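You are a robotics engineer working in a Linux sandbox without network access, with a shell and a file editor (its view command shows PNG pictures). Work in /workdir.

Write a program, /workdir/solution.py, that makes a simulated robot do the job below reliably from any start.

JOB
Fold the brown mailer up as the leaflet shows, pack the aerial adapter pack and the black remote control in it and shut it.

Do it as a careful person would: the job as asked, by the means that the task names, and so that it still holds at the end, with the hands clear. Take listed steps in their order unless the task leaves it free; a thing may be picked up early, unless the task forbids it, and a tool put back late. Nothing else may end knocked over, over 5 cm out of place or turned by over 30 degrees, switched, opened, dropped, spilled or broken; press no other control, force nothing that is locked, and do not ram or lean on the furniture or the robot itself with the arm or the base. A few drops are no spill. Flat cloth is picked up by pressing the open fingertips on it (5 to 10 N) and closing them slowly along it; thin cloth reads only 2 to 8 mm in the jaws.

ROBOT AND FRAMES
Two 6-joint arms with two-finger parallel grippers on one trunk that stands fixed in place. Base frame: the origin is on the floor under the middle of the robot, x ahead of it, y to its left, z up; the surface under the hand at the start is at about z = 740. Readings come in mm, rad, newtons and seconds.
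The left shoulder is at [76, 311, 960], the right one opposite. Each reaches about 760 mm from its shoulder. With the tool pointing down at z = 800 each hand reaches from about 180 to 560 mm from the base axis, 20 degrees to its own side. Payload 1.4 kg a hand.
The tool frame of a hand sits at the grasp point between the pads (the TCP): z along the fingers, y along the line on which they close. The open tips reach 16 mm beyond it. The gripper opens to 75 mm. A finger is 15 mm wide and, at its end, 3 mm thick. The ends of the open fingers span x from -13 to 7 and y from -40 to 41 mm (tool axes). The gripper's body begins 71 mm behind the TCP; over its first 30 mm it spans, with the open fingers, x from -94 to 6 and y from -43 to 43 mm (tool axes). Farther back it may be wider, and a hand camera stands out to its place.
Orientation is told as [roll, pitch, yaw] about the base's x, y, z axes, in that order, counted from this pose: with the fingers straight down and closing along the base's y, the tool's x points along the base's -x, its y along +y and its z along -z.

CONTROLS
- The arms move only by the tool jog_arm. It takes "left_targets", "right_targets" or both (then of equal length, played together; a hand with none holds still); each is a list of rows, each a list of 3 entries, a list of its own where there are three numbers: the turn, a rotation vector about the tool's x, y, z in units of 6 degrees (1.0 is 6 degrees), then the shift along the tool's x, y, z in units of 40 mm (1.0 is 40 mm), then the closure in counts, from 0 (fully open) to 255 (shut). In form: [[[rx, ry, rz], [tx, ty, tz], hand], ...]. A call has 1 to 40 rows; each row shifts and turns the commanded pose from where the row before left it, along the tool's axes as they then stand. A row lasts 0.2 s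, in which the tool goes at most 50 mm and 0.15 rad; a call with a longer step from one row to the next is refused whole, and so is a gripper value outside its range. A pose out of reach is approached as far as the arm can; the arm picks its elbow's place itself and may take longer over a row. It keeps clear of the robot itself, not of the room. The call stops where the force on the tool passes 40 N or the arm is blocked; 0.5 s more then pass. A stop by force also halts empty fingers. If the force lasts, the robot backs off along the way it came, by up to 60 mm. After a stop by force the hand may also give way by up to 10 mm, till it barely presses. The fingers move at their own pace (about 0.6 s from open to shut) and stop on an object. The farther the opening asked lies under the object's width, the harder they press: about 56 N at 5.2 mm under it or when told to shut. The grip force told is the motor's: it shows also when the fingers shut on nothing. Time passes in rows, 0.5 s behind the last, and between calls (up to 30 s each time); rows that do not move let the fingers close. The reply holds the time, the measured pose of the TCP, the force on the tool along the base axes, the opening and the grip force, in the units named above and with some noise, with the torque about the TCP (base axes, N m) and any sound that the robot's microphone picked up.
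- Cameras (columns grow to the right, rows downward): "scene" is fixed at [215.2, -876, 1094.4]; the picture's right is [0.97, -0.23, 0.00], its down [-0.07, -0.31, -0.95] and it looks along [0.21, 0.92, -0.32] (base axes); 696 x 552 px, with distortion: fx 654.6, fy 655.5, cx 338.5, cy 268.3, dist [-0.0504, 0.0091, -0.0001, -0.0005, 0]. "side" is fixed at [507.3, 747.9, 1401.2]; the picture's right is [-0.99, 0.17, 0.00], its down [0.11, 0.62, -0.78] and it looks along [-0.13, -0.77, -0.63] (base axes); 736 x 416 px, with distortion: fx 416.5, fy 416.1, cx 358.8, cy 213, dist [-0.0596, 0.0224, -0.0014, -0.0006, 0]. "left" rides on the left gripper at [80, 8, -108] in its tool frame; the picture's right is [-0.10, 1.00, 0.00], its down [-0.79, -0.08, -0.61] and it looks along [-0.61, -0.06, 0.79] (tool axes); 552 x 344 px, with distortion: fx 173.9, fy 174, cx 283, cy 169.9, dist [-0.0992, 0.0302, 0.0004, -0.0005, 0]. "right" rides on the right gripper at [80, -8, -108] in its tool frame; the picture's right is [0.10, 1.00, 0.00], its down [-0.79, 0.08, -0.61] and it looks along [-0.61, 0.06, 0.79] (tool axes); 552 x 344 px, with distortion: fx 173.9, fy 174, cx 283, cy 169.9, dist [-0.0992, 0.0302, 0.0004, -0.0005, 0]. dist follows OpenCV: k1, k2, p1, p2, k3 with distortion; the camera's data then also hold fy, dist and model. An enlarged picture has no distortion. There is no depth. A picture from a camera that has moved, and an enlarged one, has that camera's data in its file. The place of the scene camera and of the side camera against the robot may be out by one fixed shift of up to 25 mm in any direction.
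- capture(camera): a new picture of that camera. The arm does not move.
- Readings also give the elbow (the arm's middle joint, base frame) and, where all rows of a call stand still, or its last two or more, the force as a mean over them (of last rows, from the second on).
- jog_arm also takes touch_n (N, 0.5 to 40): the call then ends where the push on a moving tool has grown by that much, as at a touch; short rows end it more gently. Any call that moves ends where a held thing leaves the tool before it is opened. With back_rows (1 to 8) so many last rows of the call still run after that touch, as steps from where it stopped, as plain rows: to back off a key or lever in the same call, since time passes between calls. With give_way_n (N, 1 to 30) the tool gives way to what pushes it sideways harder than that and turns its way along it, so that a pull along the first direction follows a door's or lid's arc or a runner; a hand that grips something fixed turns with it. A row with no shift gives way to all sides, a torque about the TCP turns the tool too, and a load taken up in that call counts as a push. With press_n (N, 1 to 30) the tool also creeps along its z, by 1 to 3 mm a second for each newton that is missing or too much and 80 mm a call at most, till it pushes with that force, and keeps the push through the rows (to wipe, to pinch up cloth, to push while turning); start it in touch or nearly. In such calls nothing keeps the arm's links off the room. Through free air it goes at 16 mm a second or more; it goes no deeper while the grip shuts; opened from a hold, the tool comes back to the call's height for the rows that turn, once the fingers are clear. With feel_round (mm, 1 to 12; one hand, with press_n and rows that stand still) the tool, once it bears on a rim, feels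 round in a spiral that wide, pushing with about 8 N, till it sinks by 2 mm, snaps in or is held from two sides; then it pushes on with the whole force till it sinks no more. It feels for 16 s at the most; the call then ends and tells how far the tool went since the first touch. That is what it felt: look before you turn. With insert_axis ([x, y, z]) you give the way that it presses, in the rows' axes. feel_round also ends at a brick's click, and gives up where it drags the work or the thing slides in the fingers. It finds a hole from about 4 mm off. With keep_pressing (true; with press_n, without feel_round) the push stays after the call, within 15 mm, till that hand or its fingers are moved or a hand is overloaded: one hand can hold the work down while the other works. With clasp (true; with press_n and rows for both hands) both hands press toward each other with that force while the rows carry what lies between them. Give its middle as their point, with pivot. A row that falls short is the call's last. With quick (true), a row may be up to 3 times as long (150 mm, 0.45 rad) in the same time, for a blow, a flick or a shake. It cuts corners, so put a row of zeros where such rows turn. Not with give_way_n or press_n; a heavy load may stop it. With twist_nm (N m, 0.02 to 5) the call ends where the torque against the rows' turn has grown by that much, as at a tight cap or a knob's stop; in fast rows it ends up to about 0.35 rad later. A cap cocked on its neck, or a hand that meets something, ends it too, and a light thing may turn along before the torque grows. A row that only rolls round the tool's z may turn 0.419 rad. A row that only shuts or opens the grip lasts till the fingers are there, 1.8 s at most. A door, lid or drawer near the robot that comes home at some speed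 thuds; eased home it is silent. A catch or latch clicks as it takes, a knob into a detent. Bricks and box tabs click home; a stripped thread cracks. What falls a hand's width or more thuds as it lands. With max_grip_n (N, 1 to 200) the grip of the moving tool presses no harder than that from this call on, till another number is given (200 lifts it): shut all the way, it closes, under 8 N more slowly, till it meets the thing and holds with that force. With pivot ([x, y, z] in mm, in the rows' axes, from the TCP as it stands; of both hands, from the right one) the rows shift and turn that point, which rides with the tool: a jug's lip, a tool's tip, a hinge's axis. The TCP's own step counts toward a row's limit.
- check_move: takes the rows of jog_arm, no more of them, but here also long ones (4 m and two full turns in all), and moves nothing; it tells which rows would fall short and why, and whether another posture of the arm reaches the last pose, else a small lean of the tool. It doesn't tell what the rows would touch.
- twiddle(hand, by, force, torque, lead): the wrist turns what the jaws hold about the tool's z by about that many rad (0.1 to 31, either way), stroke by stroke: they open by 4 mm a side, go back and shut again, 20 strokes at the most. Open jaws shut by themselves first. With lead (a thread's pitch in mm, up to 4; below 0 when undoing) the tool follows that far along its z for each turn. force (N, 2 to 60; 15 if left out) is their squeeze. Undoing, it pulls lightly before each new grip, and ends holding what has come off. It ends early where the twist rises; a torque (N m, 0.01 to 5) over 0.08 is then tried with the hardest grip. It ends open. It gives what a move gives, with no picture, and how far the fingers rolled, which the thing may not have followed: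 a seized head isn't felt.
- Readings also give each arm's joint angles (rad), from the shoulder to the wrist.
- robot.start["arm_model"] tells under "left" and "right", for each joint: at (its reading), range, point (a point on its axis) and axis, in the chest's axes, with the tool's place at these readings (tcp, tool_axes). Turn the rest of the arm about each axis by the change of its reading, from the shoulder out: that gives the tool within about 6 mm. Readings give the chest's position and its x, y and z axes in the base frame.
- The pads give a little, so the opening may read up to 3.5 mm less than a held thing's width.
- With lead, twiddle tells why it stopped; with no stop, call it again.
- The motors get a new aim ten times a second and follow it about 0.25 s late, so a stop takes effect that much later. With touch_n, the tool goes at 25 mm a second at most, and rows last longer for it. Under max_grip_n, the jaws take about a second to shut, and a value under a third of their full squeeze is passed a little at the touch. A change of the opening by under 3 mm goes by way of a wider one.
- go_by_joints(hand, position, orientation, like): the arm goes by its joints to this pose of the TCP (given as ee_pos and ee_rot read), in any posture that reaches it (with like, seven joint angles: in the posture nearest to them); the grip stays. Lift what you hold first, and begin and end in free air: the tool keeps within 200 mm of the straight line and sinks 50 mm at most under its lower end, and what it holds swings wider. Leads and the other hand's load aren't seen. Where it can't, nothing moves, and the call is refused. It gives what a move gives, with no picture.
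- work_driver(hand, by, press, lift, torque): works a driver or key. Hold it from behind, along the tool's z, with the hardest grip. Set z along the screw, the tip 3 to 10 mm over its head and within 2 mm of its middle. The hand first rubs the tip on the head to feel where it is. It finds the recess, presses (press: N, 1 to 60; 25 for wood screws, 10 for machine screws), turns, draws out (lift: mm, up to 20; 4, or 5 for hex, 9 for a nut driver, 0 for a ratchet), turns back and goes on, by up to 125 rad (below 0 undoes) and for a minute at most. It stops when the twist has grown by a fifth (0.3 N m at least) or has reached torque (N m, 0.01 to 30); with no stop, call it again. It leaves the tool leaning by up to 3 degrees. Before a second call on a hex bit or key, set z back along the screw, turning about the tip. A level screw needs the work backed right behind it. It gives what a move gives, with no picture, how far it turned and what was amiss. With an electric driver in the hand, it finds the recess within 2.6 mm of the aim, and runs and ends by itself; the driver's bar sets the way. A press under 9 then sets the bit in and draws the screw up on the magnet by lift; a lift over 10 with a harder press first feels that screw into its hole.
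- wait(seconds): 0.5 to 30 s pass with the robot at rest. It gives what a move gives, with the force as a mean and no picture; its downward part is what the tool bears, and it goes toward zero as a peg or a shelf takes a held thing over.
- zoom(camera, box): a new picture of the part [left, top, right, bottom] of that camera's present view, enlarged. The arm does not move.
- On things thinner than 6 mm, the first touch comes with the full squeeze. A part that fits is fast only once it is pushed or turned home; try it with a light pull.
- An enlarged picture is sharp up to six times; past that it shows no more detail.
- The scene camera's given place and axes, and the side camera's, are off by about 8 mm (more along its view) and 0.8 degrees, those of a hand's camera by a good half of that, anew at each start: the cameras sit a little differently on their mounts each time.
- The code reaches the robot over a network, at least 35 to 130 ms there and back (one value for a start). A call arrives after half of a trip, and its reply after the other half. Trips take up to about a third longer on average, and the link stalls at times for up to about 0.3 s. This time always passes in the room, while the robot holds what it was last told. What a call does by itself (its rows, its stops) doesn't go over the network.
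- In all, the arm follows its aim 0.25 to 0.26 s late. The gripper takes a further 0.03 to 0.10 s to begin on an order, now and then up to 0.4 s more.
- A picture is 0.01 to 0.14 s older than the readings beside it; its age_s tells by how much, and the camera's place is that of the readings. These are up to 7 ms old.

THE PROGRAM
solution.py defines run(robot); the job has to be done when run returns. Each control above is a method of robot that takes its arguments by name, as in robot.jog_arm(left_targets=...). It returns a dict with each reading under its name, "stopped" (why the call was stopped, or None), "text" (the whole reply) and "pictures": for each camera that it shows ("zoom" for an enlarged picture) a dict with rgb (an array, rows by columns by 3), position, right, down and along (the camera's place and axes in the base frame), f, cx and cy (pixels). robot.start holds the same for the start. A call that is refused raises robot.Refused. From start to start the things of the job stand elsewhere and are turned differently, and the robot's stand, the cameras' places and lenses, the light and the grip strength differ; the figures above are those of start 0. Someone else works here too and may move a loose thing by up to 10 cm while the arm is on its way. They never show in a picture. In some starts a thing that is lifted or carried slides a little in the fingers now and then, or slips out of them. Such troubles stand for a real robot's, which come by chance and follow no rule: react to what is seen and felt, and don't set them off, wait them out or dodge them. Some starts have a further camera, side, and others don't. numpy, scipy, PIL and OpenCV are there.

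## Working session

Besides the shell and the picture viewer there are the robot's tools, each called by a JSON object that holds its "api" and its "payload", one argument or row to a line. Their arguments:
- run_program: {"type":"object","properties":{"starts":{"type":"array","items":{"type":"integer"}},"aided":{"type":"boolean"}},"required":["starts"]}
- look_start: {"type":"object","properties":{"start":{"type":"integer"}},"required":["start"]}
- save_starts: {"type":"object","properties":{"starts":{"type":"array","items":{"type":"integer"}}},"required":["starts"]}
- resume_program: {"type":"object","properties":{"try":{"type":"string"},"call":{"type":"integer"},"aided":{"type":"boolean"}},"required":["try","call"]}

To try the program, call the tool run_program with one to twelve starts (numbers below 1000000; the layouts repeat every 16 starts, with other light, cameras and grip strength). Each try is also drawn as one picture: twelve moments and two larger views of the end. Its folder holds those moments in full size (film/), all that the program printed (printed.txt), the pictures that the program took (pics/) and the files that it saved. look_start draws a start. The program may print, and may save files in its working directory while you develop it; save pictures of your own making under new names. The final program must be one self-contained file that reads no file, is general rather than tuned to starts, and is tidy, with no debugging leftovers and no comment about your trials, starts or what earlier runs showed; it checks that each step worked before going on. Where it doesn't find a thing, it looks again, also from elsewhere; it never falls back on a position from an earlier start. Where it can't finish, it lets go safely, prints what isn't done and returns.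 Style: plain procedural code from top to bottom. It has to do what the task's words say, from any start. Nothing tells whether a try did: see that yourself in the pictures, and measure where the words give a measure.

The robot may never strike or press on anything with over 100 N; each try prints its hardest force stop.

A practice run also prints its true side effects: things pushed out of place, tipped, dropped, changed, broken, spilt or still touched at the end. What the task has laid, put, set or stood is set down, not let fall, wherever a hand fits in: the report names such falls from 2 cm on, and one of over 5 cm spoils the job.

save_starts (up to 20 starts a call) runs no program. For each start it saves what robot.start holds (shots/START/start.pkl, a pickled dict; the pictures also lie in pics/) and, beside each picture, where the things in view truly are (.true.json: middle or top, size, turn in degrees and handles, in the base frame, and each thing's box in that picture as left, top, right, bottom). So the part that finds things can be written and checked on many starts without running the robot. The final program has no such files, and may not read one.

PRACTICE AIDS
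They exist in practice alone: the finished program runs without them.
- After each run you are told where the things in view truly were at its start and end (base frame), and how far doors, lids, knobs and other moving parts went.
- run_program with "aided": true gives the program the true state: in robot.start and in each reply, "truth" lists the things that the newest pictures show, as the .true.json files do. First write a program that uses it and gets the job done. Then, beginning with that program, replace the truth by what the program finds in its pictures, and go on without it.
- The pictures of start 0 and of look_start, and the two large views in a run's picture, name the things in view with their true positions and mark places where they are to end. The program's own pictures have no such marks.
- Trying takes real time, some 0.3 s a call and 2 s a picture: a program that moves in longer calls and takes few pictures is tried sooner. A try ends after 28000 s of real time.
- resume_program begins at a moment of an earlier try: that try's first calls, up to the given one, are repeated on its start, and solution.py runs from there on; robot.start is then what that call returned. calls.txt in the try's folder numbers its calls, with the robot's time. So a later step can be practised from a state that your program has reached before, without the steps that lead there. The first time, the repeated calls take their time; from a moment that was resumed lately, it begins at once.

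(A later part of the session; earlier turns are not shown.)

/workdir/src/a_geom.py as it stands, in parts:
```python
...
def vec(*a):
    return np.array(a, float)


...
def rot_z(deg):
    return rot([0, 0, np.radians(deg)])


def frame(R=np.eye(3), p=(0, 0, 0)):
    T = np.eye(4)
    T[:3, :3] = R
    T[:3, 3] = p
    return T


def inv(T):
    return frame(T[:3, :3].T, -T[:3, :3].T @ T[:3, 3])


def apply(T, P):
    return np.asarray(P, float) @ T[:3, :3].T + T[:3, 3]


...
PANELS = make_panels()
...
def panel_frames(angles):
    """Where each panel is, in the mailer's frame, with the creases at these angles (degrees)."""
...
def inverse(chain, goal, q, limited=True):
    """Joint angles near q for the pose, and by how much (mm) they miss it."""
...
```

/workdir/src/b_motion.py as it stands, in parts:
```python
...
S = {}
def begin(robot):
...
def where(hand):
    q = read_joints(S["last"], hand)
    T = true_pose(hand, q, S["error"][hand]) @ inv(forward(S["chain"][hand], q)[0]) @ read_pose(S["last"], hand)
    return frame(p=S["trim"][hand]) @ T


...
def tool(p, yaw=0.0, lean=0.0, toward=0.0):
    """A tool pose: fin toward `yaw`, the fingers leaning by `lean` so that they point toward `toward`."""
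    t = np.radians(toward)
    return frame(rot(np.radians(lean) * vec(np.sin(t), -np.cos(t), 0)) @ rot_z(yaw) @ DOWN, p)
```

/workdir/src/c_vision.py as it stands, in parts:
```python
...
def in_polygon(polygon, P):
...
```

```bash
cd /workdir; cat w/dev.py w/build.sh w/out.sh w/mont.py; ls w; cat w/cal1.py w/cal2.py
```

```text
# ---- dev helpers
import pickle, time, os
np.set_printoptions(precision=1, suppress=True, linewidth=200)
SHORT={'front wall':'front','back wall':'back','lid':'lid','tuck flap':'tuck'}
for a_,b_ in (('right','+'),('left','-')):
    SHORT.update({a_+' front ear':'front ear'+b_,a_+' back ear':'back ear'+b_,a_+' outer wall':'outer'+b_,a_+' wall top':'top'+b_,a_+' inner wall':'inner'+b_,a_+' lid wing':'wing'+b_})
def t_angles(r=None):
    r=r or S['last']
    return {SHORT[t['name'][13:]]:t['now'] for t in r.get('truth',[]) if 'now' in t}
def t_box(r=None):
    r=r or S['last']
    for t in r.get('truth',[]):
        if t['name']=='brown mailer': return frame(rot_z(t['yaw']),[t['centre'][0],t['centre'][1],740]),t
    return None,None
def log(tag,*hands):
    r=S['last'];B=S.get('box',np.eye(4));o=f"{tag} t={r['time_s']}"
    if r['stopped']:o+=' STOP '+str(r['stopped'])
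    for k,v in r.items():
        if 'out of reach' in k or 'sound' in k or 'hear' in k: o+=f' [{k}: {v}]'
    for h in hands:
        w=inv(B)@where(h);a=inv(B)@aimed(h)
        o+=f" {h[0].upper()} tip{apply(w,[0,0,16])} lag{w[:3,3]-a[:3,3]} F{np.array(r[h+'_wrist_force'])@B[:3,:3]} w{r[h+'_width']}"
    b,t=t_box()
    if t: o+=f" box{t['centre']},{t['yaw']},{t.get('tilt')} "+str({k:round(v) for k,v in t_angles().items() if abs(v)>.7})
    print(o,flush=True)
def snap(cam='scene',r=190,c=(0,20,40)):
    p=S['robot'].start['pictures'].get(cam) or S['fixed'][cam]
    x=project(p,apply(inv(camera_pose(p))@S['box'],[c]))[0]
    d=np.linalg.norm(apply(S['box'],c)-p['position']);k=r*p['f']/d
    H,W=p['rgb'].shape[:2]
    b=[int(max(0,x[0]-k)),int(max(0,x[1]-k*H/W)),int(min(W,x[0]+k)),int(min(H,x[1]+k*H/W))]
    return S['robot'].zoom(camera=cam,box=b)['pictures']['zoom']
def cal15():
    d=np.radians
    S['error']['left']=np.r_[d([-0.25,0.48,-0.27,-0.04,-0.34,0.2]),-12.5,-0.19,3.03,d([-0.41,-0.6,0]),0.07,0.13,0.76,d(-.057)]
    S['error']['right']=np.r_[d([0.79,0.1,0.19,-0.54,2.14,-2.53]),-1.52,0.68,-1.41,d([-0.08,-0.54,0]),0.36,3.14,2.,d(-.724)]
    S['box']=frame(rot_z(-88),[297,-20,740])
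def tipat(p,yaw=0,lean=0,toward=0,pt=(0,0,16)):
    T=tool([0,0,0],yaw,lean,toward); T[:3,3]=np.array(p,float)-T[:3,:3]@np.array(pt,float)
    return S['box']@T
class Counted:
    def __init__(s,robot,n=0): s.r=robot;s.n=n;s.start=robot.start;s.Refused=robot.Refused
    def __getattr__(s,k):
        def f(**a):
            s.n+=1
            return getattr(s.r,k)(**a)
        return f
def mark(name):
    pickle.dump(({k:v for k,v in S.items() if k!='robot'},S['robot'].n,S['robot'].start),open(f'mark_{name}.pkl','wb'))
    print(f'MARK {name} call {S["robot"].n}',flush=True)
def restore(robot,run,name):
    import glob
    d,n,start=pickle.load(open(glob.glob(f'/workdir/runs/{run}*/mark_{name}.pkl')[0],'rb'))
    S.clear();S.update(d);S['robot']=Counted(robot,n);S['robot'].start=start
    return S['robot']
#!/bin/bash
# usage: build.sh main.py   -> solution.py = src/[a-y]_*.py + main
cd /workdir; cat src/[a-y]_*.py "$@" > solution.py; python3 -m py_compile solution.py && echo built
#!/bin/bash
# usage: out.sh [cols] [W] [glob]: montage of the newest run
d=$(ls -d /workdir/runs/* | tail -1); cd $d; date; echo $d
python3 /workdir/w/mont.py ${1:-3} ${2:-500} $(ls pics/${3:-*zoom.png})
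import sys,cv2,numpy as np,os
def mont(files,out,cols=3,W=640):
    ims=[]
    for f in files:
        im=cv2.imread(f); im=cv2.resize(im,(W,int(im.shape[0]*W/im.shape[1])),interpolation=cv2.INTER_AREA)
        cv2.putText(im,os.path.basename(f)[:-4],(5,18),0,0.55,(0,255,255),1); ims.append(im)
    rows=[]
    for i in range(0,len(ims),cols):
        r=ims[i:i+cols];H=max(x.shape[0] for x in r)
        r=[np.pad(x,((0,H-x.shape[0]),(0,0),(0,0))) for x in r]
        while len(r)<cols:r.append(np.zeros_like(r[0]))
        rows.append(np.hstack(r))
    cv2.imwrite(out,np.vstack(rows))
if __name__=='__main__':
    mont(sys.argv[3:],'/workdir/w/m.png',int(sys.argv[1]),int(sys.argv[2]))
all_scene.png
all_side.png
build.sh
cal1.pkl
cal1.py
cal2.py
dev.py
e1.py
e2.py
grip.py
m.png
mont.py
out.sh
reach.py
rect.png
rect.py
top.py
import pickle,sys
for f in ('a_geom','b_motion','c_vision'): exec(open(f'src/{f}.py').read())
np.set_printoptions(precision=2,suppress=True,linewidth=200)
def true_box(truth):
    A=[];B=[]
    ang={}
    for t in truth:
        if t['name']=='brown mailer': c=t['centre'];y=t['yaw']
    return frame(rot_z(y),[c[0],c[1],740])
def gripper_mask(pic,hand):
    rgb=pic['rgb'].astype('f4')
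    return None
def fit(pic,C,mask,verbose=False):
    # C: camera in the box frame
    rgb=pic['rgb'].astype('f4')
    F=(rgb[...,0]-rgb[...,2]); 
    F=cv2.GaussianBlur(F,(0,0),0.6); F[mask]=np.nan
    T=np.array([np.cross([0,0,1.],n) for n in BLANK_NORMAL])
    for rng in (24,24,16,12,8,5,3,3,2):
        Ci=inv(C)
        P=apply(Ci,BLANK_EDGE); px=project(pic,P)
        t=project(pic,apply(Ci,BLANK_EDGE+.5*T))-px; o=project(pic,apply(Ci,BLANK_EDGE+.5*BLANK_NORMAL))-px
        n=np.c_[t[:,1],-t[:,0]]; n/=np.linalg.norm(n,axis=1)[:,None]; n*=np.sign((n*o).sum(1))[:,None]
        s=np.arange(-rng-1,rng+1.01,.25)
        prof=sample(F,px[:,None]+s[None,:,None]*n[:,None])
        g=np.nan_to_num(prof[:,:-8]-prof[:,8:],nan=0); sc=s[4:-4]
        k=(g*np.exp(-.5*(sc/rng)**2)).argmax(1); gm=g[np.arange(len(g)),k]
        ok=(gm>10)&(k>0)&(k<len(sc)-1)
        tgt=px+sc[k][:,None]*n
        def res(x): return ((project(pic,apply(inv(C@twist(x)),BLANK_EDGE[ok]))-tgt[ok])*n[ok]).sum(1)
        r=least_squares(lambda x:np.nan_to_num(res(x)),np.zeros(6),loss='cauchy',f_scale=max(.4,rng/6),x_scale=[1,1,1,.005,.005,.005])
        C=C@twist(r.x)
    e=res(np.zeros(6))
    J=r.jac; cov=np.linalg.inv(J.T@J)
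    return C,ok.sum(),np.median(np.abs(e)),np.sqrt(np.diag(cov))[:3]
if __name__=='__main__':
  d,st=pickle.load(open('runs/007_start15/cal.pkl','rb'))
  out=[];ims=[]
  for hand in ('right','left'):
    stack=np.array([x[3]['rgb'] for x in d if x[0]==hand]).astype('f4')
    mask=cv2.dilate((stack.max(0).max(-1)<95).astype('u1'),np.ones((5,5),'u1'))>0
    for i,(h,g,r,pic) in enumerate(d):
        if h!=hand: continue
        B=true_box(r['truth'])
        C0=camera_pose(pic); X=inv(read_pose(r,h))@C0
        C,n,e,sd=fit(pic,inv(B)@C0,mask)
        Tt=B@C@inv(X); Tr=read_pose(r,h)
        print(i,h,n,round(e,2),sd,'dp',Tt[:3,3]-Tr[:3,3],'dr',np.degrees(rotvec(Tt[:3,:3]@Tr[:3,:3].T)),B[:2,3])
        out.append((h,read_joints(r,h),Tr,Tt,X))
        im=pic['rgb'][...,::-1].copy()
        for p in project(pic,apply(inv(C),BLANK_EDGE)):
            if np.isfinite(p).all() and abs(p).max()<1e4: cv2.circle(im,tuple(np.round(p).astype(int)),0,(0,255,0),-1)
        ims.append(im)
  pickle.dump(out,open('w/cal1.pkl','wb'))
  cv2.imwrite('w/m.png',np.vstack([np.hstack(ims[i*3:i*3+3]) for i in range(3)]))
import pickle,sys
for f in ('a_geom','b_motion','c_vision'): exec(open(f'src/{f}.py').read())
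np.set_printoptions(precision=2,suppress=True,linewidth=200)
out=pickle.load(open('w/cal1.pkl','rb'))
d,st=pickle.load(open('runs/007_start15/cal.pkl','rb'))
for hand in HANDS:
    ch=arm_chain(st,hand)
    D=[o for o in out if o[0]==hand][:12]
    print(hand, D[0][4][:3,3])
    for name in ('joint','world','both'):
        def res(x):
            R=[]
            for h,q,Tr,Tt,X in D:
                if name=='world':
                    T=frame(rot(x[3:6])@Tr[:3,:3],Tr[:3,3]+x[:3]*300)
                else:
                    T=forward(ch,q+x[:6])[0]@inv(forward(ch,q)[0])@Tr
                    if name=='both': T=twist(np.r_[x[12:15],0,0,0])@frame(rot([0,0,x[15]]),[300,0,0])@frame(np.eye(3),[-300,0,0])@T
                T=T@twist(x[6:12])
                R.append(np.r_[T[:3,3]-Tt[:3,3],np.degrees(rotvec(T[:3,:3]@Tt[:3,:3].T))*2])
            return np.r_[np.ravel(R),x[6:9]/10,x[9:12]*57/.6,x[12:15]/(2 if name=='both' else 1),x[15]*57*2]
        r=least_squares(res,np.zeros(16),x_scale='jac')
        e=r.fun[:6*len(D)].reshape(-1,6)
        print(name,np.degrees(r.x[:6]),r.x[6:9],np.degrees(r.x[9:12]),r.x[12:15],np.degrees(r.x[15]),'rms',np.sqrt((e**2).mean(0)))
        if name=='both':print(e)
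```

View /workdir/start0/pics/000_scene.png

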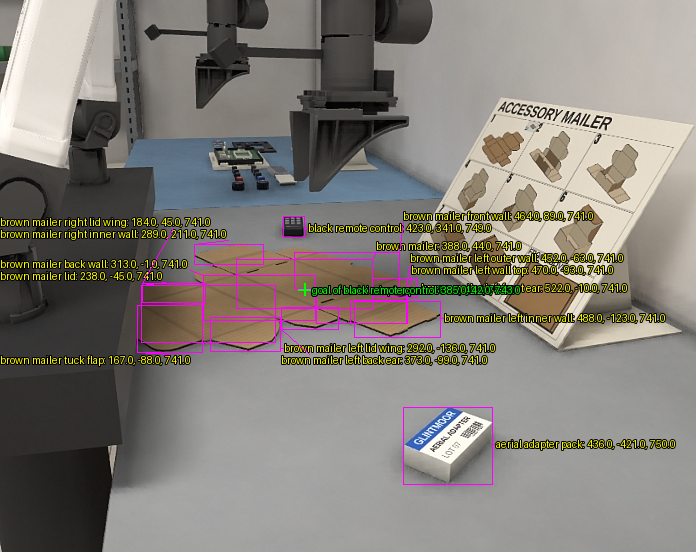

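```bash
cd /workdir; cat w/e2.py; cat runs/012_start15/printed.txt | cut -c1-260; ls runs/002_start0/pics runs/003_start15/pics runs/004_start0/pics; cat shots/0/pics/000_scene.true.json | head -c 3000
```

```text
def run(robot):
    robot=Counted(robot);begin(robot);cal15()
    send({'left':steps(S['aim']['left'],tool([300,150,900],-60)),'right':steps(S['aim']['right'],tool([300,-220,900],45))},{'left':[255],'right':[counts(40)]})
    robot.capture(camera='right')
    follow('left',[tipat((-80,80,25),0),tipat((-80,80,-30),0)],mm=15);log(f'L','left')
    pt=(0,-20,16)
    o=(90,50,180,pt)
    def lg(t):
        w=inv(S['box'])@where('right');print(t,apply(w,pt),S['last']['right_wrist_force'],S['last']['stopped'],t_box()[1]['centre'],{k:round(v,1) for k,v in t_angles().items() if abs(v)>.5})
    def pol(r,a): return (90+r*np.cos(np.radians(a)),82,1.5+r*np.sin(np.radians(a)))
    follow('right',[tipat((152,82,25),*o),tipat((150,82,-3),*o),tipat((128,82,-3),*o)],mm=10);lg('in')
    follow('right',[tipat(pol(38,a),*o) for a in range(10,61,10)],mm=4);lg('a60')
    follow('right',[tipat(pol(70,50),*o)],mm=10);lg('rel')
    pt=(0,0,16);o=(90,30,180,pt)
    follow('right',[tipat((160,82,40),*o)],mm=10,opening=0)
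    follow('right',[tipat((155,82,4),*o),tipat((135,82,6),*o)],mm=10);lg('in')
    mark('a')
    for A in (90,115,135,155,175):
        follow('right',[tipat(pol(40,a),*o) for a in list(range(30,A,15))+[A]],mm=12);lg(f'a{A}')
        follow('right',[tipat(pol(40,a),*o) for a in range(A,20,-15)],mm=12);lg(f'   rel')
    snap(r=70,c=(100,80,25))
    o=(90,0,180,pt)
    follow('right',[tipat(pol(40,a),*o) for a in list(range(30,200,15))],mm=12);lg(f'a195')
    S['last']=robot.wait(seconds=5);lg('wait')
    snap(r=70,c=(100,80,25))
    follow('right',[tipat(pol(40,a),*o) for a in range(180,20,-15)],mm=12);lg(f'   rel')
    S['last']=robot.wait(seconds=15);lg('wait')
    snap(r=70,c=(100,80,25))
L t=6.2 L tip[-79.4  82.5   1.1] lag[ 0.7  2.3 31.1] F[-1.6 -3.5 14.2] w0.1 box[297.0, -20.0, 742.0],-88.0,0 {}
in [139.6  86.5   1.8] [0.5, -6.3, 4.2] None [297.0, -20.0, 742.0] {}
a60 [129.1  87.5  28.1] [0.5, -8.2, 3.1] None [298.0, -18.0, 742.0] {'back ear+': 29.2}
rel [135.5  79.5  50.9] [2.1, 0.1, -1.2] None [298.0, -18.0, 742.0] {'back ear+': 10.2}
in [137.8  82.    4.1] [-0.9, -2.9, 0.6] None [298.0, -18.0, 742.0] {'back ear+': 8.9}
MARK a call 8
a90 [98.1 81.3 36.2] [0.1, -1.3, -0.5] None [298.0, -18.0, 742.0] {'back ear+': 74.2}
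   rel [124.3  82.4  21.9] [0.6, -0.5, 0.2] None [298.0, -18.0, 742.0] {'back ear+': 42.3}
a115 [78.  80.5 37. ] [-1.9, -0.8, 0.0] None [298.0, -18.0, 742.0] {'back ear+': 105.3}
   rel [124.2  81.5  19.5] [0.8, -0.3, 1.0] None [298.0, -18.0, 742.0] {'back ear+': 52.5}
a135 [64.7 79.1 31. ] [-0.7, -0.9, 1.5] None [298.0, -18.0, 742.0] {'back ear+': 127.6}
   rel [125.8  82.6  20.3] [-2.1, 0.2, 1.3] None [298.0, -18.0, 742.0] {'back ear+': 64.4}
a155 [54.8 81.2 20.2] [-1.0, -1.3, 1.3] None [298.0, -18.0, 742.0] {'back ear+': 150.3}
   rel [123.1  83.2  25.5] [-1.2, 0.6, 1.4] None [298.0, -18.0, 742.0] {'back ear+': 77.4}
a175 [49.1 81.5  8.3] [-0.6, -0.4, 1.5] None [298.0, -18.0, 742.0] {'back ear+': 172.0}
   rel [124.7  83.2  18.5] [-1.1, -0.1, 1.2] None [298.0, -18.0, 742.0] {'back ear+': 89.4}
a195 [87.5 82.7 40. ] [-2.7, -2.0, 1.0] None [298.0, -18.0, 742.0] {'back ear+': 94.3}
wait [87.4 82.6 39.9] [0.3, -1.0, 0.2] None [298.0, -18.0, 742.0] {'back ear+': 94.5}
   rel [87.4 82.6 39.9] [-0.6, -1.7, 0.0] None [298.0, -18.0, 742.0] {'back ear+': 94.5}
wait [87.1 82.6 39.9] [0.0, -1.5, 0.4] None [298.0, -18.0, 742.0] {'back ear+': 94.9}
runs/002_start0/pics:
000_left.json
000_left.png
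000_right.json
000_right.png
000_scene.json
000_scene.png
000_side.json
000_side.png
001_zoom.json
001_zoom.png
002_zoom.json
002_zoom.png
003_zoom.json
003_zoom.png
004_zoom.json
004_zoom.png
005_zoom.json
005_zoom.png
006_zoom.json
006_zoom.png

runs/003_start15/pics:
000_left.json
000_left.png
000_right.json
000_right.png
000_scene.json
000_scene.png
000_side.json
000_side.png
001_zoom.json
001_zoom.png
002_zoom.json
002_zoom.png
003_zoom.json
003_zoom.png
004_zoom.json
004_zoom.png
005_zoom.json
005_zoom.png
006_zoom.json
006_zoom.png
007_zoom.json
007_zoom.png
008_zoom.json
008_zoom.png
009_zoom.json
009_zoom.png

runs/004_start0/pics:
000_left.json
000_left.png
000_right.json
000_right.png
000_scene.json
000_scene.png
000_side.json
000_side.png
049_right.json
049_right.png
{"time_s": 0.0, "things": [{"name": "brown mailer", "centre": [388.0, 44.0, 741.0], "size": [186.0, 113.0, 3.0], "yaw": 121.0, "tilt": 0, "foot_top_z": [740.0, 743.0], "box": [236, 259, 372, 308]}, {"name": "aerial adapter pack", "centre": [436.0, -421.0, 750.0], "size": [80.0, 45.0, 20.0], "yaw": 39.0, "tilt": 0, "foot_top_z": [740.0, 760.0], "box": [403, 407, 492, 484]}, {"name": "brown mailer inside", "top": [385.0, 42.0, 743.0], "size": [142.0, 86.0], "yaw": 121.0}, {"name": "black remote control", "centre": [423.0, 341.0, 749.0], "size": [40.0, 92.0, 18.0], "yaw": -9.0, "tilt": 0, "foot_top_z": [740.0, 758.0], "box": [283, 216, 304, 237]}, {"name": "brown mailer left lid wing", "centre": [292.0, -136.0, 741.0], "handles": [[294.0, -161.0, 741.0]], "moves": "turns", "axis": [-0.86, -0.51, 0.0], "pivot": [282.0, -115.0, 741.0], "now": 0.0, "shut_open": [90.0, 0.0], "box": [210, 317, 280, 351]}, {"name": "brown mailer left back ear", "centre": [373.0, -99.0, 741.0], "handles": [[386.0, -114.0,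 741.0]], "moves": "turns", "axis": [-0.86, -0.51, 0.0], "pivot": [358.0, -79.0, 741.0], "now": 0.0, "shut_open": [90.0, 0.0], "box": [281, 307, 338, 329]}, {"name": "brown mailer left inner wall", "centre": [488.0, -123.0, 741.0], "handles": [[500.0, -143.0, 741.0]], "moves": "turns", "axis": [-0.86, -0.51, 0.0], "pivot": [472.0, -96.0, 741.0], "now": 0.0, "shut_open": [90.0, 0.0], "box": [354, 301, 440, 337]}, {"name": "brown mailer left wall top", "centre": [470.0, -93.0, 741.0], "moves": "turns", "axis": [-0.86, -0.51, 0.0], "pivot": [468.0, -90.0, 741.0], "now": 0.0, "shut_open": [90.0, 0.0], "box": [350, 300, 407, 323]}, {"name": "brown mailer left outer wall", "centre": [452.0, -63.0, 741.0], "moves": "turns", "axis": [-0.86, -0.51, 0.0], "pivot": [436.0, -36.0, 741.0], "now": -0.0, "shut_open": [90.0, 0.0], "box": [316, 288, 406, 323]}, {"name": "brown mailer lid", "centre": [238.0, -45.0, 741.0], "moves": "turns", "axis": [-0.51, 0.86, 0.0], "pivot": [286.0, -17.0, 741.0], "now": -0.0, "shut_open": [90.0, 0.0], "box": [141, 285, 275, 342]}, {"name": "brown mailer back wall", "centre": [313.0, -1.0, 741.0], "moves": "turns", "axis": [-0.51, 0.86, 0.0], "pivot": [340.0, 15.0, 741.0], "now": -0.0, "shut_open": [90.0, 0.0], "box": [203, 275, 315, 320]}, {"name": "brown mailer tuck flap", "centre": [167.0, -88.0, 741.0], "handles": [[150.0, -98.0, 741.0]], "moves": "turns", "axis": [-0.51, 0.86, 0.0], "pivot": [192.0, -73.0, 741.0], "now": -0.0, "shut_open": [90.0, 0.0], "box": [137, 305, 202, 352]}, {"name": "brown mailer left front ear", "centre": [522.0, -10.0, 741.0], "handles": [[528.0, -29.0, 741.0]], "moves": "turns", "axis": [-0.86, -0.51, 0.0], "pivot": [511.0, 12.0, 741.0], "now": -0.0, "shut_open": [90.0, 0.0], "box": [372, 278, 417, 297]}, {"name": "brown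 mailer right inner wall", "centre": [289.0, 211.0, 741.0], "handles": [[277.0, 231.0, 741.0]], "moves": "turns", "axis": [0.86, 0.51, 0.0], "pivot": [305.0, 184.0, 741.0], "now": 0.0, "shu
```

View /workdir/w/m.png

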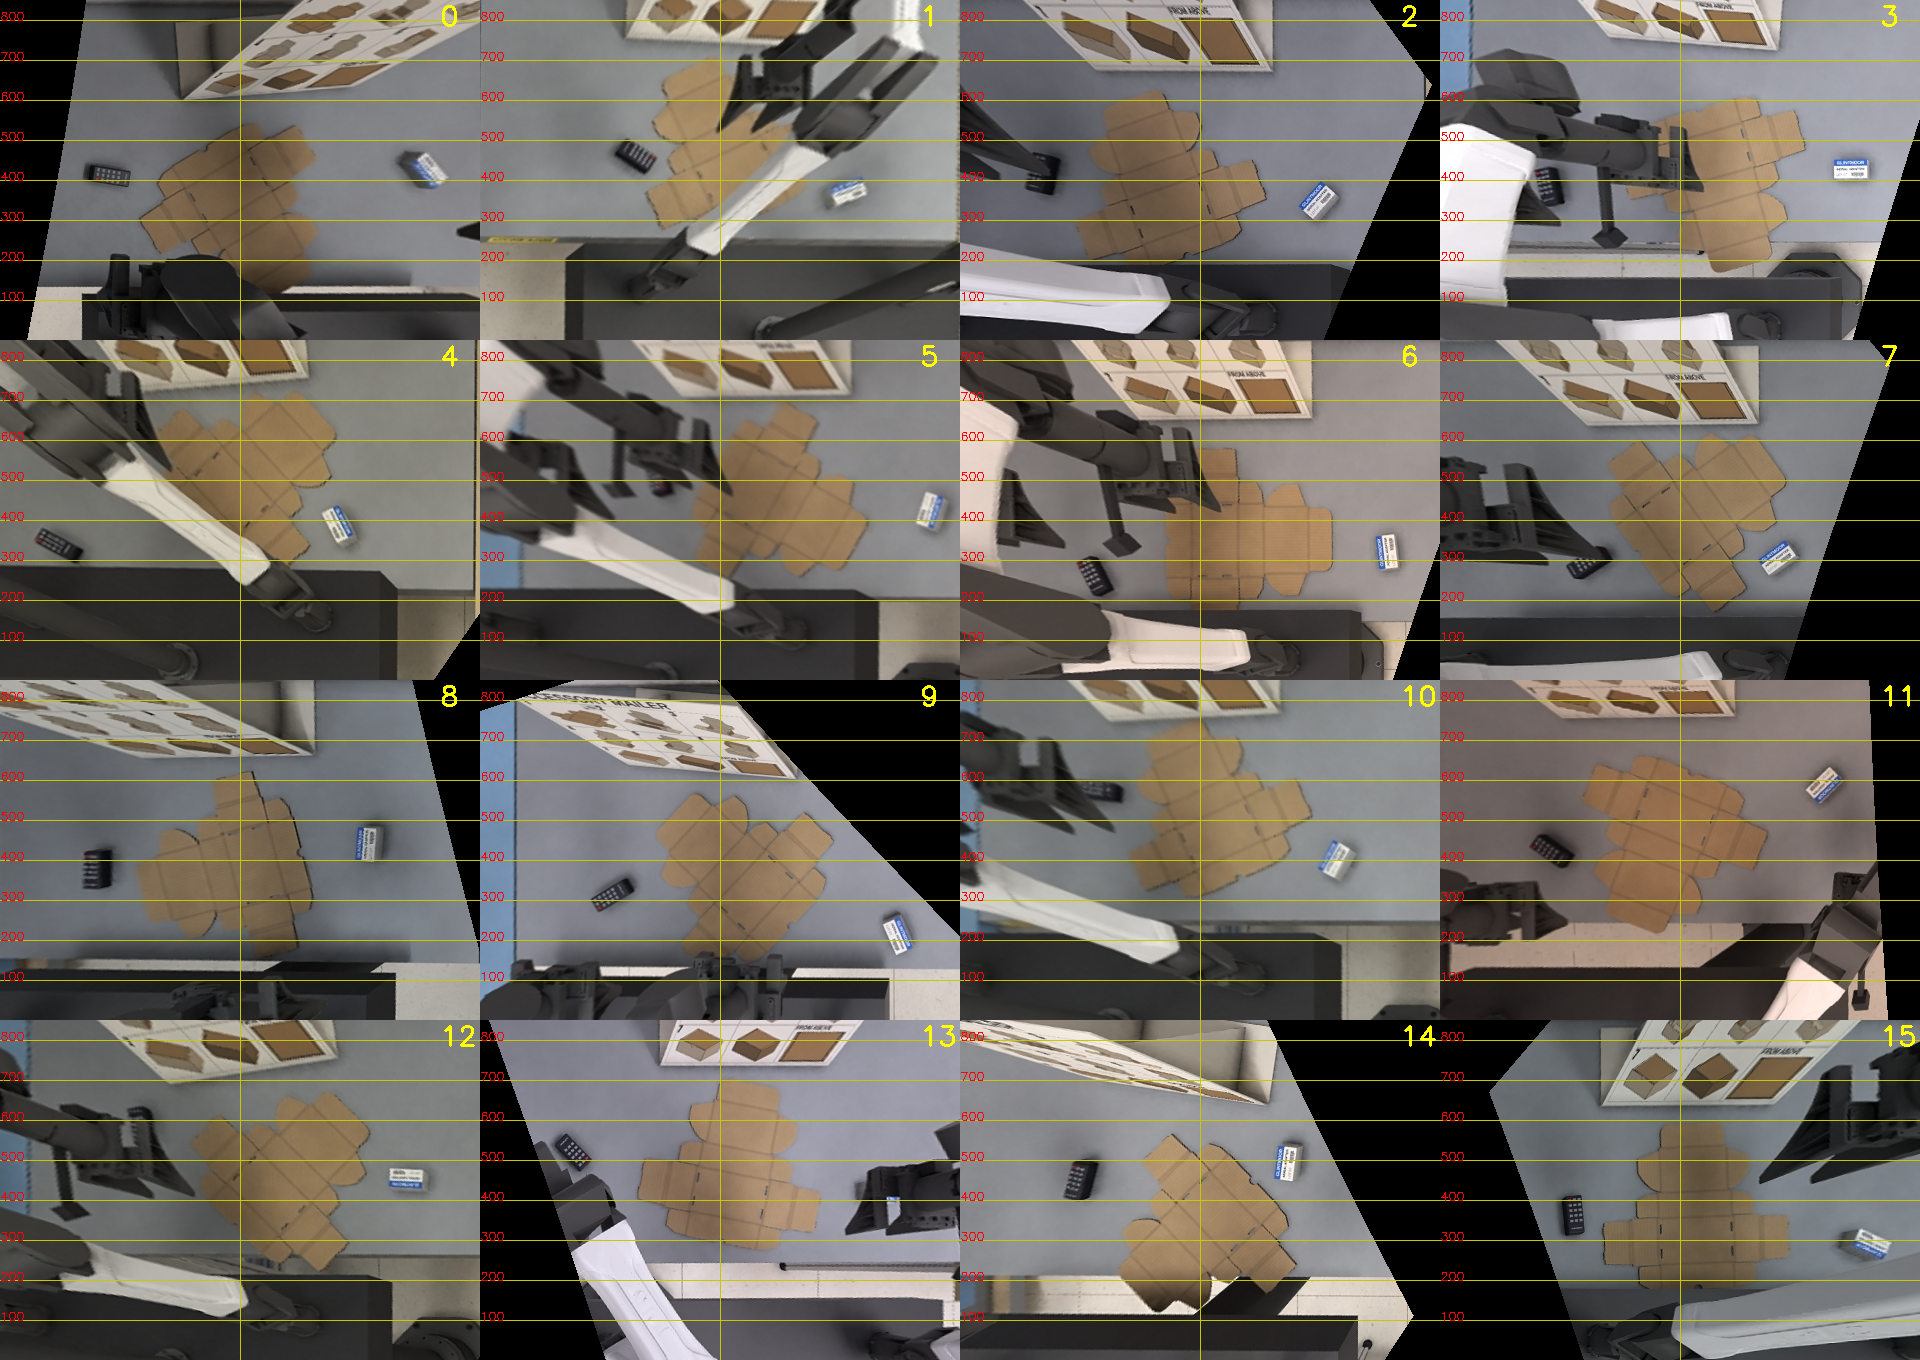

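```bash
cd /workdir; python3 w/mont.py 3 620 runs/003_start15/pics/00*_zoom.png
```

```text
(no output)
```

View /workdir/w/m.png

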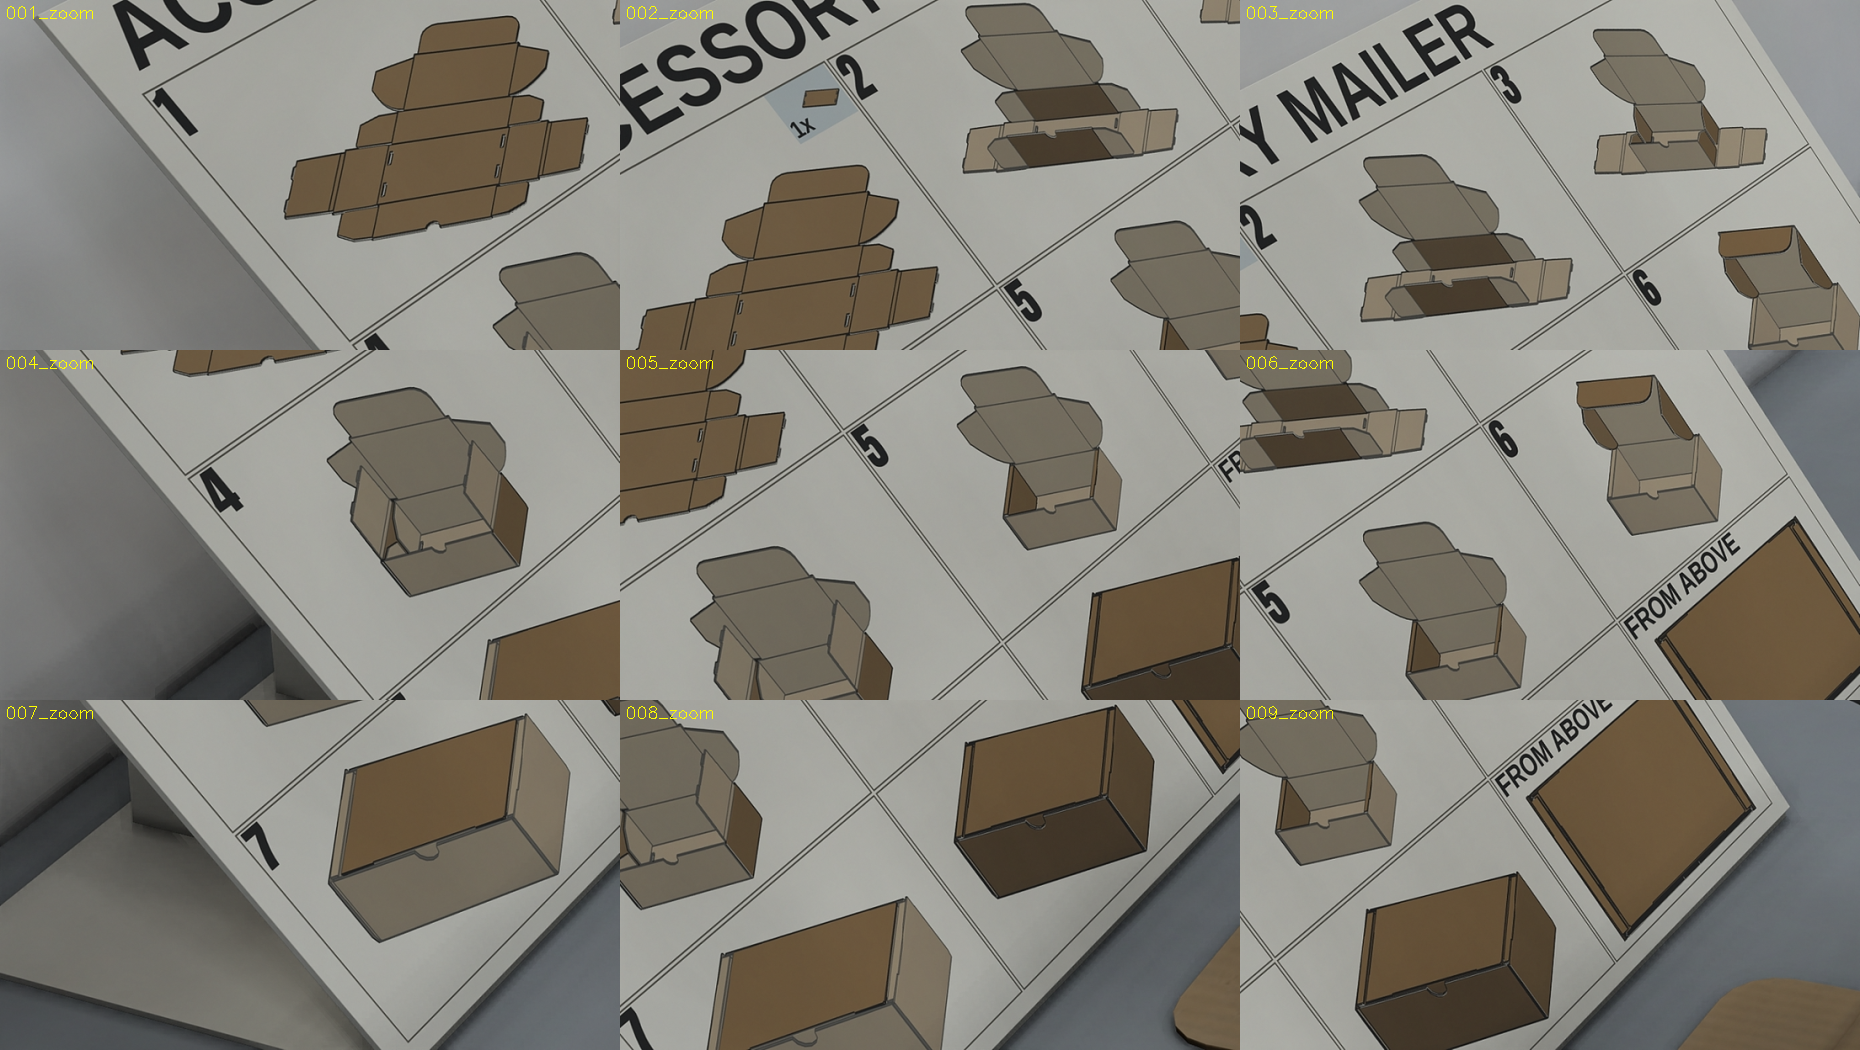

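```bash
cd /workdir; cat > w/col.py <<'EOF'
# offline clearance / reach helper
import pickle,sys,glob
for f in sorted(glob.glob('/workdir/src/[a-y]_*.py')): exec(open(f).read())
exec(open('/workdir/w/dev.py').read())
class R0: start=pickle.load(open('/workdir/shots/15/start.pkl','rb'))
begin(R0)
def boxpts(x,y,z,d=6):
    g=np.array(np.meshgrid(*[np.linspace(a,b,max(2,int(abs(b-a)/d)+1)) for a,b in (x,y,z)])).reshape(3,-1).T
    return g
def hand_parts(w):
    P={}
    for s,n in ((1,'f+'),(-1,'f-')):
        pts=[]
        for z in np.r_[16:-57:-3,-57:-72:-5]:
            t=np.interp(-z,[-16,12,54,71],[3,7.5,26,26]);xf=np.interp(-z,[-16,57],[-5.5,-90])
            for x in np.linspace(xf,6.5,max(3,int((6.5-xf)/4))):
                for y in (0,t/2,t): pts.append((x,s*(w/2+y),z))
        P[n]=np.array(pts)
    P['body']=boxpts((-94,6),(-43,43),(-92,-71))
    a=np.radians(np.arange(0,360,15))
    P['cyl']=np.array([(-44+31*np.cos(t),31*np.sin(t),z) for t in a for z in range(-195,-91,8)])
    P['cam']=np.vstack([boxpts((68,106),(-22,22),(-138,-102)),boxpts((-14,70),(-6,6),(-128,-114))])
    return P
def seg_dist(poly,P):
    A=np.array(poly,float);B=np.roll(A,-1,0);d=B-A
    t=np.clip(((P[:,None]-A)*d).sum(-1)/(d*d).sum(-1),0,1)
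    return np.linalg.norm(P[:,None]-A-t[...,None]*d,axis=-1).min(1)
def clear(T,w,angles,lim=8,skip=()):
    """T in the box frame"""
    F=panel_frames(angles);out={}
    for pn,pts in hand_parts(w).items():
        W=apply(T,pts)
        if W[:,2].min()<lim and 'table' not in skip: out[pn+'/table']=round(W[:,2].min(),1)
        for n,(_,_,_,poly) in PANELS.items():
            if n in skip: continue
            L=apply(inv(F[n]),W);h=np.abs(L[:,2]-1.5)-1.5;m=h<lim
            if not m.any(): continue
            L=L[m];h=h[m];ins=in_polygon(poly,L[:,:2]);e=seg_dist(poly,L[:,:2])
            d=np.where(ins,h,np.hypot(np.maximum(h,0),e))
            pen=ins&(h<1.5)
            v=-e[pen].max() if pen.any() and (L[ins,2].min()<0 and L[ins,2].max()>3) else d.min()
            if v<lim: out[pn+'/'+n]=round(float(v),1)
    return out
def hh(Tl,wl,Tr,wr):
    from scipy.spatial import cKDTree
    a=apply(Tl,np.vstack(list(hand_parts(wl).values())));b=apply(Tr,np.vstack(list(hand_parts(wr).values())))
    return round(cKDTree(a).query(b)[0].min())
def tp(p,yaw=0,lean=0,toward=0,pt=(0,0,16)):
    T=tool([0,0,0],yaw,lean,toward); T[:3,3]=np.array(p,float)-T[:3,:3]@np.array(pt,float)
    return T
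def reach(hand,T,x0s=(310,360,420),y0=0):
    o=[]
    for x0 in x0s:
        W=frame(rot_z(-90),[x0,y0,740])@T;ch=S['chain'][hand];best=None
        for q6 in (0,1.5,-1.5):
            q=S['q'][hand].copy();q[5]=q6;q[0]=np.arctan2(W[1,3]-ch['point'][0][1],W[0,3]-76);q[4]=np.pi/2
            q,m=inverse(ch,W,q)
            mar=np.degrees(np.minimum(q-ch['range'][:,0],ch['range'][:,1]-q))
            if best is None or (round(m,1),-mar.min())<best[0]: best=((round(m,1),-mar.min()),mar.argmin()+1)
        pts=apply(W,np.vstack(list(hand_parts(0).values())))
        o.append(f"{x0}:"+(f"miss{best[0][0]:.0f}" if best[0][0]>.5 else f"{-best[0][1]:.0f}")+f"(j{best[1]}) x{pts[:,0].min():.0f}..{pts[:,0].max():.0f}")
    return ' '.join(o)
def draw(items,angles,views=((0,0),(90,0),(0,90),(35,30)),sc=1.1,size=460):
    F=panel_frames(angles);ims=[]
    for az,el in views:
        a,e=np.radians([az,el]);r=vec(np.cos(a),np.sin(a),0);f=vec(-np.sin(a)*np.cos(e),np.cos(a)*np.cos(e),-np.sin(e));up=np.cross(r,f)
        pj=lambda P:np.c_[size/2+sc*P@r,size*(.8-.3*np.sin(e))-sc*P@up].astype(np.int32)
        im=np.full((size,size,3),255,'u1')
        for T,w in items:
            for n,p in hand_parts(w).items():
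                ov=im.copy();cv2.fillConvexPoly(ov,cv2.convexHull(pj(apply(T,p if n!='cam' else p[p[:,0]>67]))),(120,120,120) if n[0]!='f' else (200,80,0));im=cv2.addWeighted(im,.55,ov,.45,0)
        for n,(_,_,_,poly) in PANELS.items():
            cv2.polylines(im,[pj(apply(F[n],np.c_[poly,np.full(len(poly),1.5)]))],True,(0,60,200),1,cv2.LINE_AA)
        ims.append(im)
    return np.hstack(ims)
EOF
cat > w/t1.py <<'EOF'
exec(open('/workdir/w/col.py').read())
print(np.degrees(S['chain']['left']['range']).T)
for yaw,lean,tw in [(90,55,0),(-90,55,0),(-60,55,0),(-45,55,0),(180,40,0),(0,45,0),(-45,50,20),(-30,50,0),(-90,55,30),(-60,55,30)]:
    T=tp((-60,-20,3),yaw,lean,tw)
    print(yaw,lean,tw,reach('left',T))
    for a in (120,130,140,150): print('    ',a,clear(T,0,{'back':a},skip=('floor','table')))
EOF
python3 w/t1.py
```

```text
[[-148.  -88.    2.  -88.    2. -118.]
 [ 173.  118.  175.   88.  178.  118.]]
90 55 0 310:37(j5) x184..384 360:36(j5) x234..434 420:35(j5) x294..494
     120 {'f+/back': 6.6, 'f+/back ear-': -25.1, 'f-/back': -3.6, 'f-/back ear-': -18.9, 'f-/wing-': 0.1, 'body/back ear-': -0.5, 'body/wing-': -17.3}
     130 {'f+/back': 3.4, 'f+/back ear-': -22.3, 'f-/back': -7.0, 'f-/back ear-': -16.2, 'f-/wing-': -9.4, 'body/back ear-': 1.7, 'body/wing-': -24.6}
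     140 {'f+/back': 0.4, 'f+/back ear-': -24.2, 'f-/back': -8.7, 'f-/lid': 5.3, 'f-/back ear-': -12.2, 'f-/wing-': -19.8, 'body/back ear-': 3.4, 'body/wing-': -13.4}
     150 {'f+/back': -5.6, 'f+/back ear-': -24.9, 'f+/wing-': 0.2, 'f-/back': -12.3, 'f-/lid': 1.2, 'f-/back ear-': -6.7, 'f-/wing-': -16.0, 'body/back ear-': 7.0, 'body/wing-': 5.3}
-90 55 0 310:miss75(j6) x196..396 360:miss98(j6) x246..446 420:miss118(j6) x306..506
     120 {}
     130 {'f+/wing-': 6.9, 'body/wing-': -23.5}
     140 {'f+/wing-': -19.8, 'body/wing-': -25.1, 'cyl/wing-': 1.9}
     150 {'f+/lid': 4.9, 'f+/wing-': -23.7, 'f-/wing-': 0.1, 'body/wing-': -14.5}
-60 55 0 310:11(j6) x187..393 360:5(j6) x237..443 420:miss4(j6) x297..503
     120 {'body/wing-': -8.0}
     130 {'f+/wing-': 1.1, 'body/wing-': -26.4, 'cyl/wing-': 0.4}
     140 {'f+/wing-': -22.9, 'body/lid': 6.4, 'body/tuck': 6.5, 'body/wing-': -26.1}
     150 {'f+/lid': -7.5, 'f+/wing-': -22.7, 'f-/wing-': -22.7, 'body/wing-': -16.6}
-45 55 0 310:19(j3) x193..381 360:20(j6) x243..431 420:14(j6) x303..491
     120 {'body/wing-': -11.9, 'cam/inner-': -21.2}
     130 {'f+/wing-': 2.1, 'body/lid': -1.4, 'body/tuck': 0.7, 'body/wing-': -26.0, 'cyl/wing-': 1.2, 'cam/inner-': -21.2}
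     140 {'f+/lid': -11.5, 'f+/tuck': 6.6, 'f+/wing-': -26.3, 'body/lid': 5.9, 'body/wing-': -24.7, 'cam/inner-': -21.2}
     150 {'f+/back': 7.1, 'f+/lid': -16.1, 'f+/wing-': -23.5, 'f-/lid': -6.4, 'f-/wing-': -23.5, 'body/wing-': -15.9, 'cam/inner-': -21.2}
180 40 0 310:1(j6) x247..333 360:5(j6) x297..383 420:9(j6) x357..443
     120 {'f+/outer-': -31.2, 'f+/top-': -0.9, 'f+/inner-': -1.1, 'f-/outer-': -31.2, 'f-/top-': -0.9, 'f-/inner-': -1.1, 'f-/wing-': 7.6, 'body/inner-': 6.2, 'body/wing-': -3.6, 'cam/lid': -7.9, 'cam/tuck': -18.7, 'cam/wing-': -12.0}
     130 {'f+/outer-': -31.2, 'f+/top-': -0.9, 'f+/inner-': -1.1, 'f-/outer-': -31.2, 'f-/top-': -0.9, 'f-/inner-': -1.1, 'f-/wing-': -5.9, 'body/inner-': 6.2, 'body/wing-': -11.0, 'cam/wing-': 4.5}
     140 {'f+/outer-': -31.2, 'f+/top-': -0.9, 'f+/inner-': -1.1, 'f+/wing-': -19.5, 'f-/lid': 6.1, 'f-/back ear-': 6.7, 'f-/outer-': -31.2, 'f-/top-': -0.9, 'f-/inner-': -1.1, 'f-/wing-': -19.5, 'body/inner-': 6.2, 'body/wing-': -21.1}
     150 {'f+/lid': 2.8, 'f+/outer-': -31.2, 'f+/top-': -0.9, 'f+/inner-': -1.1, 'f+/wing-': -25.0, 'f-/back': 7.4, 'f-/lid': -0.2, 'f-/back ear-': 4.2, 'f-/outer-': -31.2, 'f-/top-': -0.9, 'f-/inner-': -1.1, 'f-/wing-': -14.9, 'body/inner-': 6.2, 'body/wing-': -19.1}
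0 45 0 310:31(j3) x247..333 360:43(j3) x297..383 420:47(j5) x357..443
     120 {'f+/lid': -33.9, 'f+/wing-': -14.6, 'f-/lid': 2.8, 'body/lid': -22.5, 'body/tuck': 4.5, 'body/wing-': -25.5, 'cyl/lid': 6.3, 'cyl/wing-': -8.3}
     130 {'f+/lid': -32.2, 'f+/wing-': -19.9, 'f-/lid': -33.2, 'f-/wing-': -8.7, 'body/lid': -15.1, 'body/tuck': -11.1, 'body/wing-': -26.1, 'cyl/wing-': -3.1, 'cam/wing-': 7.0}
     140 {'f+/lid': -30.2, 'f+/wing-': -19.4, 'f-/lid': -31.2, 'f-/wing-': -23.5, 'body/lid': 0.6, 'body/wing-': -26.1}
     150 {'f+/back': 7.2, 'f+/lid': -26.6, 'f+/back ear-': 7.5, 'f+/wing-': -14.6, 'f-/lid': -29.2, 'f-/wing-': -25.3, 'body/wing-': -18.3}
-45 50 20 310:11(j3) x165..353 360:20(j3) x215..403 420:22(j6) x275..463
     120 {}
     130 {'body/wing-': -24.7}
     140 {'f+/lid': 6.8, 'f+/wing-': -23.8, 'body/lid': -9.7, 'body/tuck': -18.5, 'body/wing-': -25.0, 'cyl/wing-': -5.6}
     150 {'f+/lid': -24.6, 'f+/tuck': -11.5, 'f+/wing-': -21.3, 'f-/lid': 6.6, 'f-/tuck': 7.5, 'f-/wing-': -0.5, 'body/lid': -0.3, 'body/tuck': -12.7, 'body/wing-': -23.1, 'cyl/wing-': 3.4}
-30 50 0 310:23(j3) x206..362 360:35(j3) x256..412 420:29(j6) x316..472
     120 {'body/lid': -1.3, 'body/tuck': -1.3, 'body/wing-': -26.0, 'cyl/wing-': -0.4, 'cam/inner-': -0.5}
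     130 {'f+/lid': -24.1, 'f+/wing-': -20.5, 'body/lid': -10.1, 'body/tuck': 2.3, 'body/wing-': -25.4, 'cyl/wing-': 2.6, 'cam/inner-': -0.5}
     140 {'f+/lid': -24.5, 'f+/wing-': -24.3, 'f-/lid': -17.4, 'f-/tuck': 0.6, 'f-/wing-': -24.3, 'body/lid': -0.7, 'body/tuck': 1.2, 'body/wing-': -26.1, 'cam/inner-': -0.5}
     150 {'f+/back': 6.1, 'f+/lid': -24.1, 'f+/back ear-': 7.7, 'f+/wing-': -18.1, 'f-/lid': -20.7, 'f-/wing-': -24.9, 'body/wing-': -18.2, 'cam/inner-': -0.5}
-90 55 30 310:miss127(j4) x136..340 360:miss59(j4) x186..390 420:miss77(j6) x246..450
     120 {'f+/front': 0.1, 'f+/front ear-': 4.0, 'f-/front': -14.9, 'f-/front ear-': -24.2, 'f-/outer-': 4.1, 'body/front ear-': -4.9, 'cam/wing-': 6.2}
     130 {'f+/front': 0.1, 'f+/front ear-': 4.0, 'f-/front': -14.9, 'f-/front ear-': -24.2, 'f-/outer-': 4.1, 'body/front ear-': -4.9}
     140 {'f+/front': 0.1, 'f+/front ear-': 4.0, 'f-/front': -14.9, 'f-/front ear-': -24.2, 'f-/outer-': 4.1, 'body/front ear-': -4.9, 'body/wing-': 3.9}
     150 {'f+/front': 0.1, 'f+/lid': 6.5, 'f+/front ear-': 4.0, 'f+/wing-': -25.7, 'f-/front': -14.9, 'f-/front ear-': -24.2, 'f-/outer-': 4.1, 'f-/wing-': 6.0, 'body/lid': 7.5, 'body/front ear-': -4.9, 'body/wing-': -24.9}
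-60 55 30 310:miss46(j4) x137..340 360:7(j4) x187..390 420:10(j6) x247..450
     120 {'f-/front': 6.8}
     130 {'f-/front': 6.8}
     140 {'f+/wing-': 7.2, 'f-/front': 6.8, 'body/wing-': -24.4}
     150 {'f+/lid': 4.5, 'f+/wing-': -24.0, 'f-/front': 6.8, 'body/lid': -3.7, 'body/tuck': -6.4, 'body/wing-': -23.6, 'cyl/wing-': 4.3}
```

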